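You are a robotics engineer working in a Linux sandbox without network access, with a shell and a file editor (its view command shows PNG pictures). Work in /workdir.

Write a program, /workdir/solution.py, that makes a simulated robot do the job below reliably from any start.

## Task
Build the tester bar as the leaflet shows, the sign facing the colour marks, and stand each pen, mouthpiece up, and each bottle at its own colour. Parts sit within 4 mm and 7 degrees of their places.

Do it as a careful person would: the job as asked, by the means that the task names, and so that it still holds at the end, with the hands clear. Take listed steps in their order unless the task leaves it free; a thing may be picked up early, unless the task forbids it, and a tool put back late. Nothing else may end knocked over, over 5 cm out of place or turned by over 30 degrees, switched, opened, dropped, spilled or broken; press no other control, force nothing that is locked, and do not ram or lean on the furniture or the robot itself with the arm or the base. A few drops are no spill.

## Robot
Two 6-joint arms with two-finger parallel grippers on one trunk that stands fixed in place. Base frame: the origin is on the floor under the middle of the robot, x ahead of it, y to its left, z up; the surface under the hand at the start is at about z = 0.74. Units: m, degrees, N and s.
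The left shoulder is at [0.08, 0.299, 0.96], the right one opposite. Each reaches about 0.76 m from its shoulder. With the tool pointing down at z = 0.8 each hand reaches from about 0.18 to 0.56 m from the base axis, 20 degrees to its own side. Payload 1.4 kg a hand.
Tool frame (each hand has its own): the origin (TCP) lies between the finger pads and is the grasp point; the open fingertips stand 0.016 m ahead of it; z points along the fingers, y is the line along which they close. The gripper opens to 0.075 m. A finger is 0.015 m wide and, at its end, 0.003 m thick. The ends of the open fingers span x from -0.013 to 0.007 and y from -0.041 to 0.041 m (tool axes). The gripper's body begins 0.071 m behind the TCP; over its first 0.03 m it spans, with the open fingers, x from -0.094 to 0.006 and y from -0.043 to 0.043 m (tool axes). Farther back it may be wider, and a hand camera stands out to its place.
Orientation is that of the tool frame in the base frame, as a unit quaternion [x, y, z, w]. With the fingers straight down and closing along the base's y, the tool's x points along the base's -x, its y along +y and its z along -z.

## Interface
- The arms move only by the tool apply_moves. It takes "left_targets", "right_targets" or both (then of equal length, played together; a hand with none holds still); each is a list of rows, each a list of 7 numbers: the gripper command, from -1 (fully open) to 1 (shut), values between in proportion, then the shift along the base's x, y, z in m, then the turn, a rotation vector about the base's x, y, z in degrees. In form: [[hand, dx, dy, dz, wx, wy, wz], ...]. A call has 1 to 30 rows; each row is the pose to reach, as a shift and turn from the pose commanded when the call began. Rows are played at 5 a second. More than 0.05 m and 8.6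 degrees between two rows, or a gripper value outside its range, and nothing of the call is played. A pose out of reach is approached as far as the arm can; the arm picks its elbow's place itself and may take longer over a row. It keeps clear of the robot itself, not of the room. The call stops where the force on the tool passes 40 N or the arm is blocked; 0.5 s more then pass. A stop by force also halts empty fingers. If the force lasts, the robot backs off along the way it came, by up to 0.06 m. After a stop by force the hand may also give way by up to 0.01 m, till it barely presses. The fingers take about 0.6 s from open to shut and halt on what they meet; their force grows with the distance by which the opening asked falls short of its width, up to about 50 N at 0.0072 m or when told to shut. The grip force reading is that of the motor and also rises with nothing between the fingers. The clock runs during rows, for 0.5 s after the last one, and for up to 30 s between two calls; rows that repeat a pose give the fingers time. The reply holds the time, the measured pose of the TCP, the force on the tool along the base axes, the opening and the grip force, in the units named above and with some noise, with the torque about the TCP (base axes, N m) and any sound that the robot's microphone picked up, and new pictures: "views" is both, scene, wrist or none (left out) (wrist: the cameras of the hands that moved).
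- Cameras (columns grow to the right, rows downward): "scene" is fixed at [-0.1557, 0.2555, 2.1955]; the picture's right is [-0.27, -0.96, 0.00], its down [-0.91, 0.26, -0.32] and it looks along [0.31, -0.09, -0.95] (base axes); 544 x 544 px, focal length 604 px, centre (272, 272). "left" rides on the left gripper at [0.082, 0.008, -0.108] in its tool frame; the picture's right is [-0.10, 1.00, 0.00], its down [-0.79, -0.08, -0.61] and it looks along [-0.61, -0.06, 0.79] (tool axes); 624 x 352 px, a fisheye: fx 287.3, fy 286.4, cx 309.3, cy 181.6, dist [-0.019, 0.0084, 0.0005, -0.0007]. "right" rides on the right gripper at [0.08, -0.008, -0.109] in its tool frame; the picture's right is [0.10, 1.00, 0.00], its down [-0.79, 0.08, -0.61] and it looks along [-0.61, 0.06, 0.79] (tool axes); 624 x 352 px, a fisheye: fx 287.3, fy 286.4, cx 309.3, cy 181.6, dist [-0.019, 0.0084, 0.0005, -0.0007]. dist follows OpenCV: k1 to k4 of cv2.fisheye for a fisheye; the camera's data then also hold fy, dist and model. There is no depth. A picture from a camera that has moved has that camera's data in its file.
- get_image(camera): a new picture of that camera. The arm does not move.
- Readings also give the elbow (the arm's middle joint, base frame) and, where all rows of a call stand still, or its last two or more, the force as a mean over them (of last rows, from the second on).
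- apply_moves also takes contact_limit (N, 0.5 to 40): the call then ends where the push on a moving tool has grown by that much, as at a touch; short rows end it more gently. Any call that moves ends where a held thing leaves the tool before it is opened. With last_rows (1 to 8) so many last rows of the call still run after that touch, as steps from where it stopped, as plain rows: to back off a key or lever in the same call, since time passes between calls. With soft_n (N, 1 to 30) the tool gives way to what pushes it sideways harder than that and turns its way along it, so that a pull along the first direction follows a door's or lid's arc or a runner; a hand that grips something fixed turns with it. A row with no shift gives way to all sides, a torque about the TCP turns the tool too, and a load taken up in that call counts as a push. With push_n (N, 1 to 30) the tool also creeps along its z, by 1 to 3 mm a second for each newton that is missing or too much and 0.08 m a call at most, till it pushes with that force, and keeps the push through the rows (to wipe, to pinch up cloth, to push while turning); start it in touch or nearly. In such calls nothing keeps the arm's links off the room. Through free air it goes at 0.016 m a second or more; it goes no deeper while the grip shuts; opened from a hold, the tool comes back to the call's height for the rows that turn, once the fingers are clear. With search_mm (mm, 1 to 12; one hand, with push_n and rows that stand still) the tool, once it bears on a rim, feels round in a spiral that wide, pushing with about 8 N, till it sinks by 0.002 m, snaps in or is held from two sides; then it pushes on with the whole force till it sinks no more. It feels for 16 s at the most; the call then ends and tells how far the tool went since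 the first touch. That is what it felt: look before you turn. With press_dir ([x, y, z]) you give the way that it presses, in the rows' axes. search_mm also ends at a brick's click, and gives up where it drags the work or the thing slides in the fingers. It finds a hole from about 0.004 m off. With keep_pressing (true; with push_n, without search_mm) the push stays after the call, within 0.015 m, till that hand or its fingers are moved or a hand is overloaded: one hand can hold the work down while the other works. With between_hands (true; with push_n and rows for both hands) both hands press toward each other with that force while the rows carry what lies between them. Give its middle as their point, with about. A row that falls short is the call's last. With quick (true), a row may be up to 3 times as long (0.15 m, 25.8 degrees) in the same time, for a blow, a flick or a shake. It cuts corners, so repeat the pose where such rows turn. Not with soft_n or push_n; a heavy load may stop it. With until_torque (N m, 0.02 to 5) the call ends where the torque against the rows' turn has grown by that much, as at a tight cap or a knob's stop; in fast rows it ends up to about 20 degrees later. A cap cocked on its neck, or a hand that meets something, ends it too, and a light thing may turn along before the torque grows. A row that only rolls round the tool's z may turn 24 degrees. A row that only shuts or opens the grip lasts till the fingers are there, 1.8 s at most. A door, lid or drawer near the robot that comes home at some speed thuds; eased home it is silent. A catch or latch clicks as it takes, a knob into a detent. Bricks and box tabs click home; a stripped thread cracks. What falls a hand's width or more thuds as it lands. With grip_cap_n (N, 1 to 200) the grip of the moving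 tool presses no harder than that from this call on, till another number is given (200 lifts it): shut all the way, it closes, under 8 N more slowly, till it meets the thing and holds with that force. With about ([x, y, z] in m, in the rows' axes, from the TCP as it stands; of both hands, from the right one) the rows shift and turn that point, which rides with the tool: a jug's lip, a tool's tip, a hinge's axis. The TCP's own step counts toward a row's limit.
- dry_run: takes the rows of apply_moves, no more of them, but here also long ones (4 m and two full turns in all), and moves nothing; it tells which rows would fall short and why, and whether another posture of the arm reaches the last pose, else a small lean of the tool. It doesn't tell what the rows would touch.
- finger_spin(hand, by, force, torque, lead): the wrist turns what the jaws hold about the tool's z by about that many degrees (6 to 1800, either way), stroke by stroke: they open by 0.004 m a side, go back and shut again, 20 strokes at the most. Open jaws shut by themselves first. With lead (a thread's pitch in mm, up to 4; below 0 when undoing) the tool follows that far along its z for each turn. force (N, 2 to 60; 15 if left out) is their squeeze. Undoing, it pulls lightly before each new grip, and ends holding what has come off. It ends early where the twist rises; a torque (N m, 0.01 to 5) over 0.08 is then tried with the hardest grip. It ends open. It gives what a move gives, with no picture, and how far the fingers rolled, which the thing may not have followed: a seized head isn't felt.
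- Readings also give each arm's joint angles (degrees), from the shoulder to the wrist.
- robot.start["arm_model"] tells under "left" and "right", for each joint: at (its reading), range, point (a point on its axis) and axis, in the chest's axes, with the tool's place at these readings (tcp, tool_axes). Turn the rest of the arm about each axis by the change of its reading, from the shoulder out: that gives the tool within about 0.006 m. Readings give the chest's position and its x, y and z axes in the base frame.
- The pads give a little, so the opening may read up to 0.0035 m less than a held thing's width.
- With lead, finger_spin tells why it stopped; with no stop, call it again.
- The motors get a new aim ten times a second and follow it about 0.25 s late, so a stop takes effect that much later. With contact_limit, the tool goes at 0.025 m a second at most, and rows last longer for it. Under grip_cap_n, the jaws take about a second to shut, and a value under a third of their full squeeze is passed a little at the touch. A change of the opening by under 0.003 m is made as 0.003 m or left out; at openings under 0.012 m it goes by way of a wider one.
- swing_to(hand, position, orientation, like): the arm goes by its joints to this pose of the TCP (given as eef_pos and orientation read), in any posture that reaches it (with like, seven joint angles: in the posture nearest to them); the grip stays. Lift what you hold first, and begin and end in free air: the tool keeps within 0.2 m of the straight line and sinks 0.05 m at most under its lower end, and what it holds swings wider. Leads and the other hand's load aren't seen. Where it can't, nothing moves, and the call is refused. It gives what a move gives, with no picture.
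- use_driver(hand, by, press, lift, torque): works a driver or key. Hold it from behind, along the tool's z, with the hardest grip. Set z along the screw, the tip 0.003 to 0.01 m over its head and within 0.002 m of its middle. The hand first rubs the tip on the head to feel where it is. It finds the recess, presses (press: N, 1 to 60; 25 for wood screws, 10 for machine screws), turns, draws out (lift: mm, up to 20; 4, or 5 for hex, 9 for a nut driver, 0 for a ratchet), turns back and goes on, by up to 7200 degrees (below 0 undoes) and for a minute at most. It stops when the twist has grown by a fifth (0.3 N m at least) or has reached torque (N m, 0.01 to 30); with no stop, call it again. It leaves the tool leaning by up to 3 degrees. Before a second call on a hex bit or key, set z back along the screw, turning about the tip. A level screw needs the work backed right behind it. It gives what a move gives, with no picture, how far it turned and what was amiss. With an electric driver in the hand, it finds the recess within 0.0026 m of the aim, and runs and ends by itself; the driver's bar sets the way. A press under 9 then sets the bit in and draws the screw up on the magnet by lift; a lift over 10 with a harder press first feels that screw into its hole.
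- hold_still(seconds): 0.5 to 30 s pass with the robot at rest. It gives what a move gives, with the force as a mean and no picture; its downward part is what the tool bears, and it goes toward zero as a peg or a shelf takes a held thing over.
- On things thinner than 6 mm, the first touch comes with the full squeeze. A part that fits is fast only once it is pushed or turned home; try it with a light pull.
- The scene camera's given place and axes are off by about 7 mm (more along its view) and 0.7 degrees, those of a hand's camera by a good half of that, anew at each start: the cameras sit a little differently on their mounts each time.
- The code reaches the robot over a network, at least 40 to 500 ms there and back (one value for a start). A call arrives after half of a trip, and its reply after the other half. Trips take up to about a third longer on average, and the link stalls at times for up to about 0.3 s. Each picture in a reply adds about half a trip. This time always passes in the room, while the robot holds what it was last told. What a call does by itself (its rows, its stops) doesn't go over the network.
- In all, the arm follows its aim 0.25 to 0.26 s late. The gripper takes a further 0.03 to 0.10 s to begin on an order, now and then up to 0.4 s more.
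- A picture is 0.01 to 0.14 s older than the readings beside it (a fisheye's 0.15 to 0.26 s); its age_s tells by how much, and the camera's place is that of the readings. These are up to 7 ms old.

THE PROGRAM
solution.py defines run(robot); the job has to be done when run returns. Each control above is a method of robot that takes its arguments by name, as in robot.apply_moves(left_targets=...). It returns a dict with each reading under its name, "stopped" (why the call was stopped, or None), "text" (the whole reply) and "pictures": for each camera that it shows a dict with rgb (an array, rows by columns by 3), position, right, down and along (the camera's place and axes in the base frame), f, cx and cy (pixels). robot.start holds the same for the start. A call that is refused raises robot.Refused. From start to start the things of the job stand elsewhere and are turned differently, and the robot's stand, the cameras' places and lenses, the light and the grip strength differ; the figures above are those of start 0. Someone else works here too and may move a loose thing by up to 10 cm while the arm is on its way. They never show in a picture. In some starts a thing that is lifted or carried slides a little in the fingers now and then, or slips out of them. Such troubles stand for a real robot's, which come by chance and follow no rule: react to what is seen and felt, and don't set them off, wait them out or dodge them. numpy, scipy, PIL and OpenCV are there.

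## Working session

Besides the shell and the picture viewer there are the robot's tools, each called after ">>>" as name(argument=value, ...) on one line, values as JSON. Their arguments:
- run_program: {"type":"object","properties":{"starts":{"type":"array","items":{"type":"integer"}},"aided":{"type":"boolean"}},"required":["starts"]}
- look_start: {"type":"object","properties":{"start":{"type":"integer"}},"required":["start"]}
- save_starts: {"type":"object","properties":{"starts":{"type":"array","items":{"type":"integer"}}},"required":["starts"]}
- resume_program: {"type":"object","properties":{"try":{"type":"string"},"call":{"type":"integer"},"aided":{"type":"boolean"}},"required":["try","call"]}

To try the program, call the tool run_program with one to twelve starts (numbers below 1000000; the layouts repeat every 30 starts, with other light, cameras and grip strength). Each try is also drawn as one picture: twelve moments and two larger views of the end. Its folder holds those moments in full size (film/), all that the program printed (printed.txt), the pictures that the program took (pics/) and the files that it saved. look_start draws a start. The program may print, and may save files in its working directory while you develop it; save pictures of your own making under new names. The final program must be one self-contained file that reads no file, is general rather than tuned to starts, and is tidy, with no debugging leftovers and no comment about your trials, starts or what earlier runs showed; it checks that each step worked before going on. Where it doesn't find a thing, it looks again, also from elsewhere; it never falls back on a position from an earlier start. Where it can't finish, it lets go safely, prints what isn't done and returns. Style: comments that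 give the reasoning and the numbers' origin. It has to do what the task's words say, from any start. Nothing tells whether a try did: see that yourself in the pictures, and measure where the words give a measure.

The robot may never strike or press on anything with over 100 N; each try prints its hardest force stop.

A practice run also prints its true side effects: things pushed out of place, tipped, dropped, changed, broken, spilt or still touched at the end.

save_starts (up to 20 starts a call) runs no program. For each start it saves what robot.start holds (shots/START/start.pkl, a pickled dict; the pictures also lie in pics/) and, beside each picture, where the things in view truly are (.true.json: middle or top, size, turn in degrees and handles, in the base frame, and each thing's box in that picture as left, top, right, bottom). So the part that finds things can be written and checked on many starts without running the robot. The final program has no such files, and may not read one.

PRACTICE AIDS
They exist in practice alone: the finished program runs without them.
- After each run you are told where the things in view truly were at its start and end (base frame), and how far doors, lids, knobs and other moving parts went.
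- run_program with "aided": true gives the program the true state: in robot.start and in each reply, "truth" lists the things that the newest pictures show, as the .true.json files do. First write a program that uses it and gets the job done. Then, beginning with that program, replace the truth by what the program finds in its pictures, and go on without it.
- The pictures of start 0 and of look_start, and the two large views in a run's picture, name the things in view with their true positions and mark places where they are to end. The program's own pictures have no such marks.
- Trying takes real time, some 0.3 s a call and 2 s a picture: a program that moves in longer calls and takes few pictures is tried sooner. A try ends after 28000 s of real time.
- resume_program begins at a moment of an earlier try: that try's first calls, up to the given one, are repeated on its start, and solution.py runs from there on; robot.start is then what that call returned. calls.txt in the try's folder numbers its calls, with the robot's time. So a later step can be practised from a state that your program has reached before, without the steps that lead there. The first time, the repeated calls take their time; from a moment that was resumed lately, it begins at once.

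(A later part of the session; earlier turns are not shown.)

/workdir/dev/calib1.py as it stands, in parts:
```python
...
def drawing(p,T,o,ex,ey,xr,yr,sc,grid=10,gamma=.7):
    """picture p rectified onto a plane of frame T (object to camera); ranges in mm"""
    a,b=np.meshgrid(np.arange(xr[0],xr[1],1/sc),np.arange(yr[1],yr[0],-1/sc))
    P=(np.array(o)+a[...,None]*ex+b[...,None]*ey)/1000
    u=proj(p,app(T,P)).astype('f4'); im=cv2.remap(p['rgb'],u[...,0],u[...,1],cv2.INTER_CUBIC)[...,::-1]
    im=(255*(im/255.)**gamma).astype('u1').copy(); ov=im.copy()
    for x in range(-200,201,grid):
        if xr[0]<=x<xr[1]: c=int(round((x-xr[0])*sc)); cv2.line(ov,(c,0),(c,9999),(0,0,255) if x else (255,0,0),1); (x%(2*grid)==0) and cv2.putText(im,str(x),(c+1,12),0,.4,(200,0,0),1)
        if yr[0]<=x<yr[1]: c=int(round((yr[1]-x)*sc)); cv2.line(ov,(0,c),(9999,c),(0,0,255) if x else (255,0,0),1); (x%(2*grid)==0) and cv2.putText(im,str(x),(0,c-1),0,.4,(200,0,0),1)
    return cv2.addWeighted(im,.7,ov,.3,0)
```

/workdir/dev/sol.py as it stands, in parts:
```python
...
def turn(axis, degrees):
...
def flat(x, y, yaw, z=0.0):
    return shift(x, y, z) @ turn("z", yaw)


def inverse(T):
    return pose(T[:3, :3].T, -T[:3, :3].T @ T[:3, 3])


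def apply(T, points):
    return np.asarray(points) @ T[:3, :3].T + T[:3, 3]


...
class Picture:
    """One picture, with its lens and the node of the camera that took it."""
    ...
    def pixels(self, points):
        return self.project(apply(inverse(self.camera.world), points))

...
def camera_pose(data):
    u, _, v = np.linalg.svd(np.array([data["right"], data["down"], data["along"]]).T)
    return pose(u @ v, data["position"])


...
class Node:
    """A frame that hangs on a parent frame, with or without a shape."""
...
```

View /workdir/v/a.png

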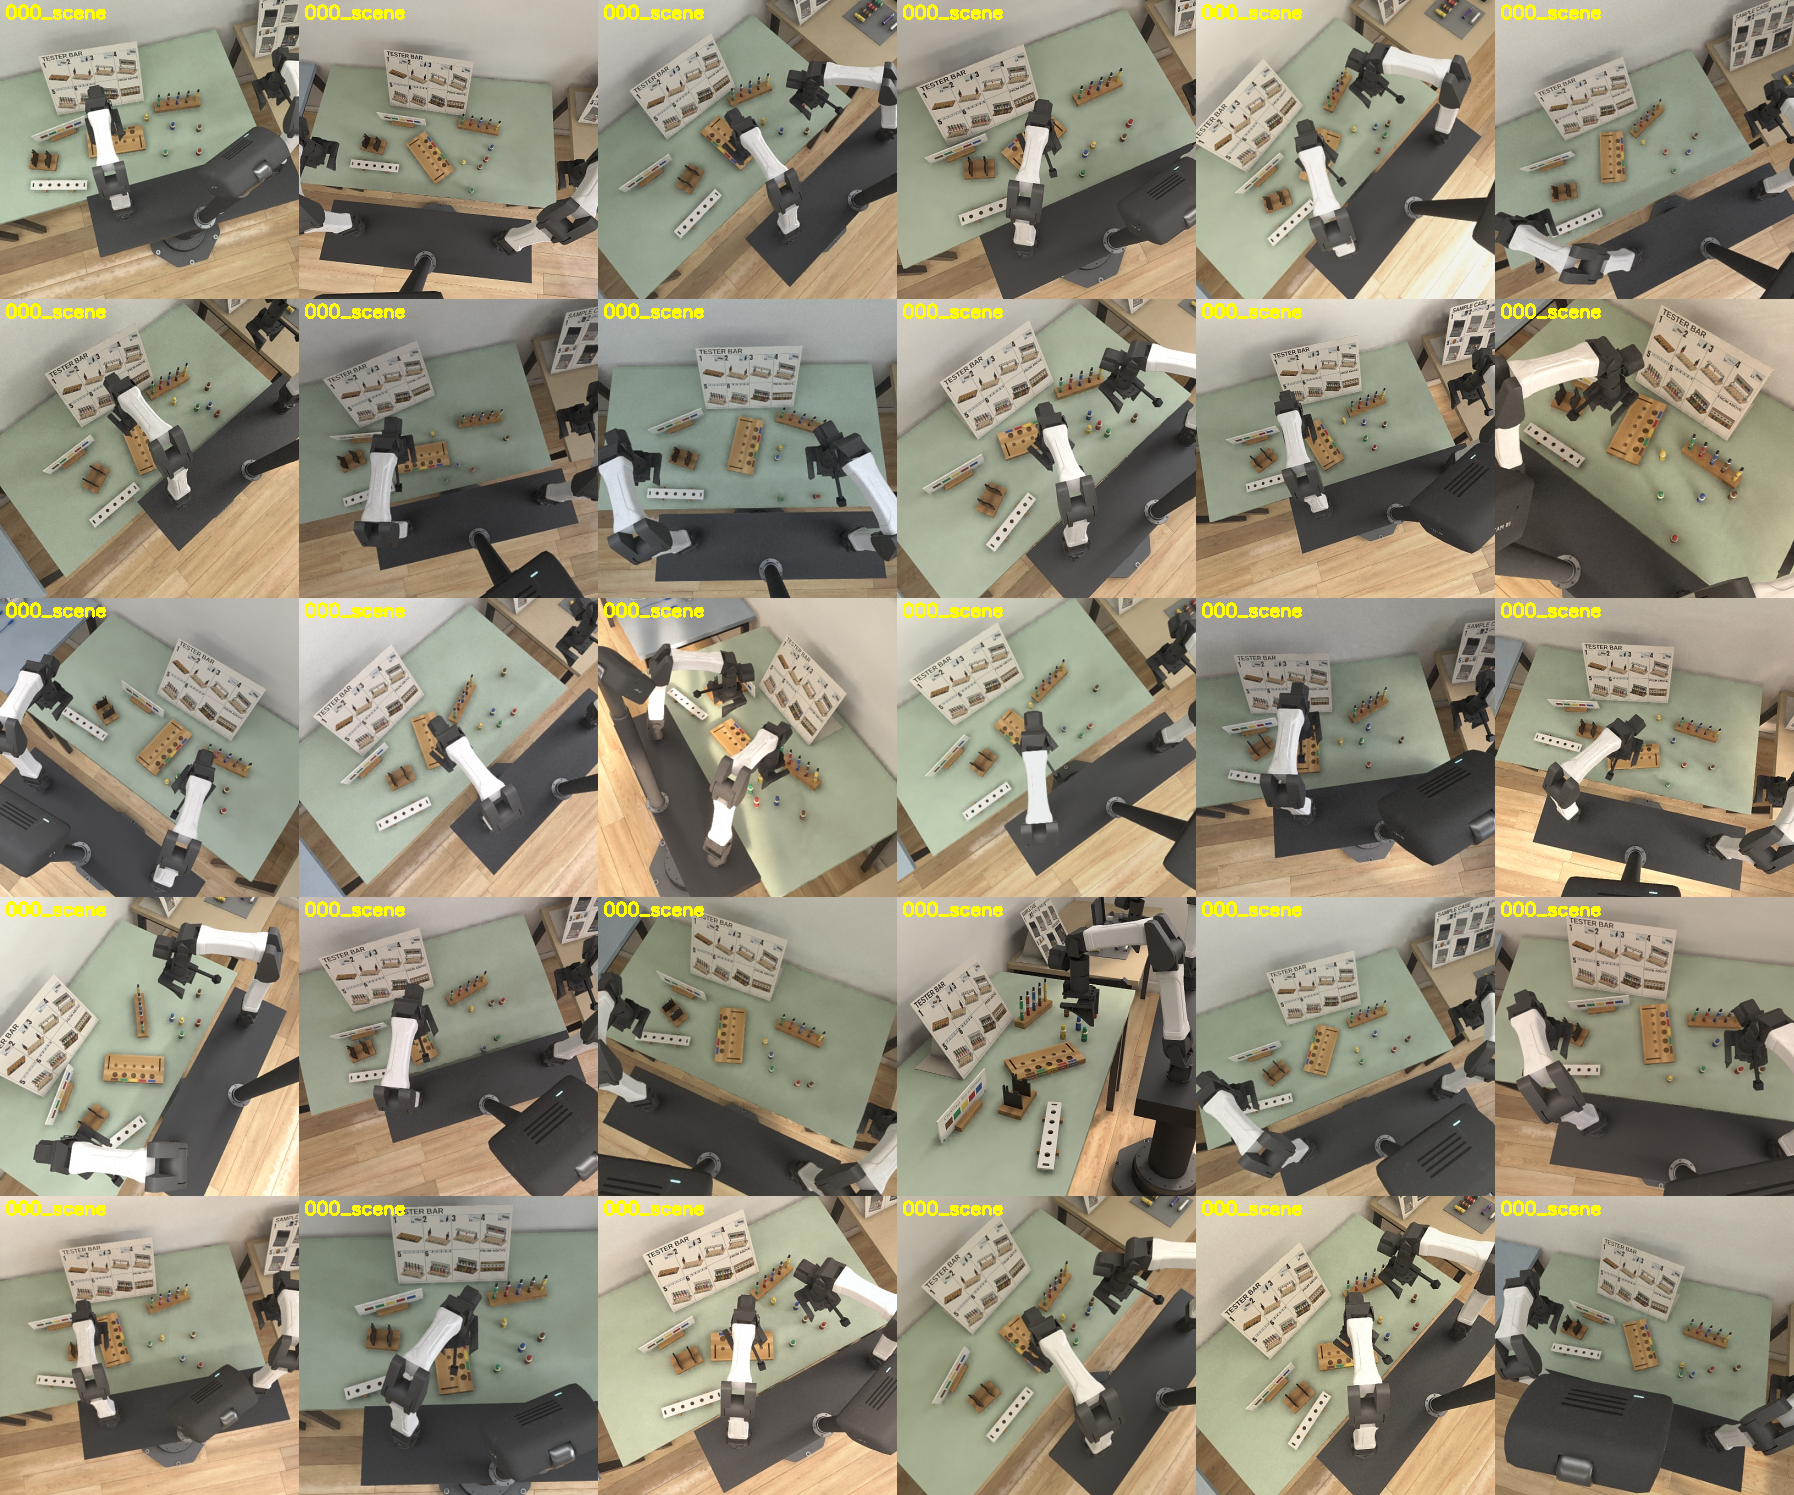

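```bash
cd /workdir && cat > /tmp/z.py <<'EOF'
import sys; sys.path.insert(0,'/workdir/dev')
from geofit import *
ims=[]
for s in (21,8,1,25):
    p=pickle.load(open(f'shots/{s}/start.pkl','rb'))['pictures']['scene']; pic=Picture(p,Node('c',None,camera_pose(p)))
    x,y={21:(0,80),8:(150,60),1:(130,70),25:(150,0)}[s]
    im=cv2.resize(pic.rgb[y:y+230,x:x+260,::-1],None,fx=3,fy=3,interpolation=cv2.INTER_CUBIC); ims.append(im); print(s,p['position'],p['f'])
cv2.imwrite('v/a.png',np.vstack([np.hstack(ims[:2]),np.hstack(ims[2:])]))
EOF
python3 /tmp/z.py
```

```text
21 [0.12 1.28 1.6 ] 726.6
8 [0.21 0.08 1.86] 448.0
1 [ 0.15 -0.07  1.86] 399.5
25 [-0.09  0.15  2.17] 747.3
```

View /workdir/v/a.png

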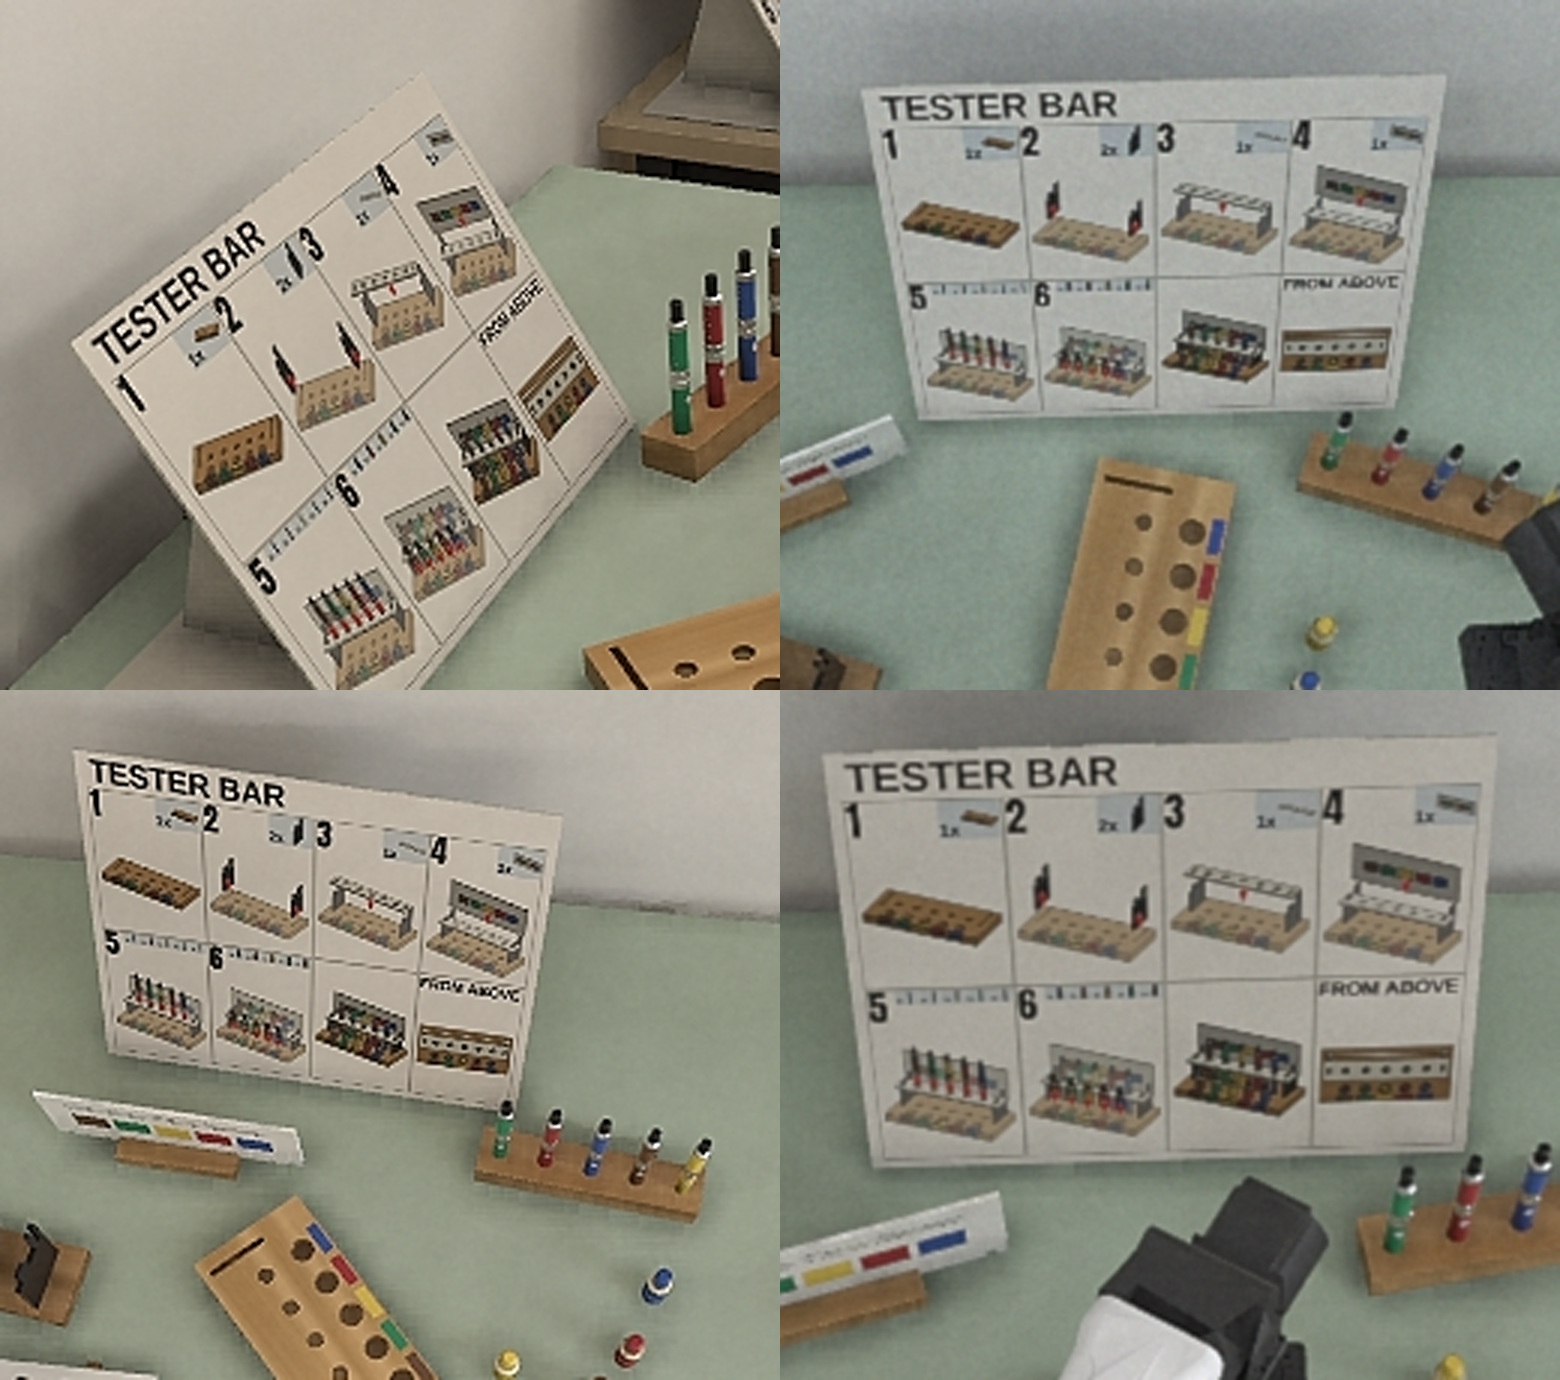

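```bash
cd /workdir && cat > /tmp/z.py <<'EOF'
import sys; sys.path.insert(0,'/workdir/dev')
from geofit import *
from scipy.optimize import least_squares
C={8:((150,60),(780,0),[(862,88),(1446,74),(1395,406),(919,420)]),1:((130,70),(0,690),[(73,749),(564,817),(518,1113),(108,1052)]),25:((150,0),(780,690),[(822,755),(1497,732),(1466,1151),(873,1167)])}
for s,(o,off,px) in C.items():
    p=pickle.load(open(f'shots/{s}/start.pkl','rb'))['pictures']['scene']; pic=Picture(p,Node('c',None,camera_pose(p)))
    u=(np.array(px)-off+.5)/3-.5+o; P=np.array([(-.21,0,.297),(.21,0,.297),(.21,0,0),(-.21,0,0)])
    W=lambda x: flat(x[0],x[1],x[2],x[4])@turn('x',-x[3])
    r=least_squares(lambda x:(pic.pixels(apply(W(x),P))-u).ravel(),[.7,.1,-90,28,.742]); print(s,r.x*[1000,1000,1,1,1000],r.fun)
im=calib1.drawing(p,inverse(pic.camera.world)@W(r.x),[0,0,0],np.array([1,0,0]),np.array([0,0,1]),(-220,220),(-10,310),2.2,gamma=1,grid=20)
cv2.imwrite('v/a.png',im)
EOF
sed -i 's/range(-200,201,grid)/range(-200,321,grid)/' dev/calib1.py; python3 /tmp/z.py
```

```text
8 [644.73  63.95 -89.88  31.22 738.99] [-0.07  0.13 -0.15 -0.09  0.23  0.2   0.03 -0.25]
1 [669.77 102.01 -93.22  31.24 758.15] [-0.01  0.1   0.29 -0.05 -0.33 -0.08 -0.02  0.03]
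25 [654.69 117.9  -88.84  31.55 752.66] [ 0.63 -0.25  0.37  0.24 -0.41 -0.72 -0.72  0.73]
```

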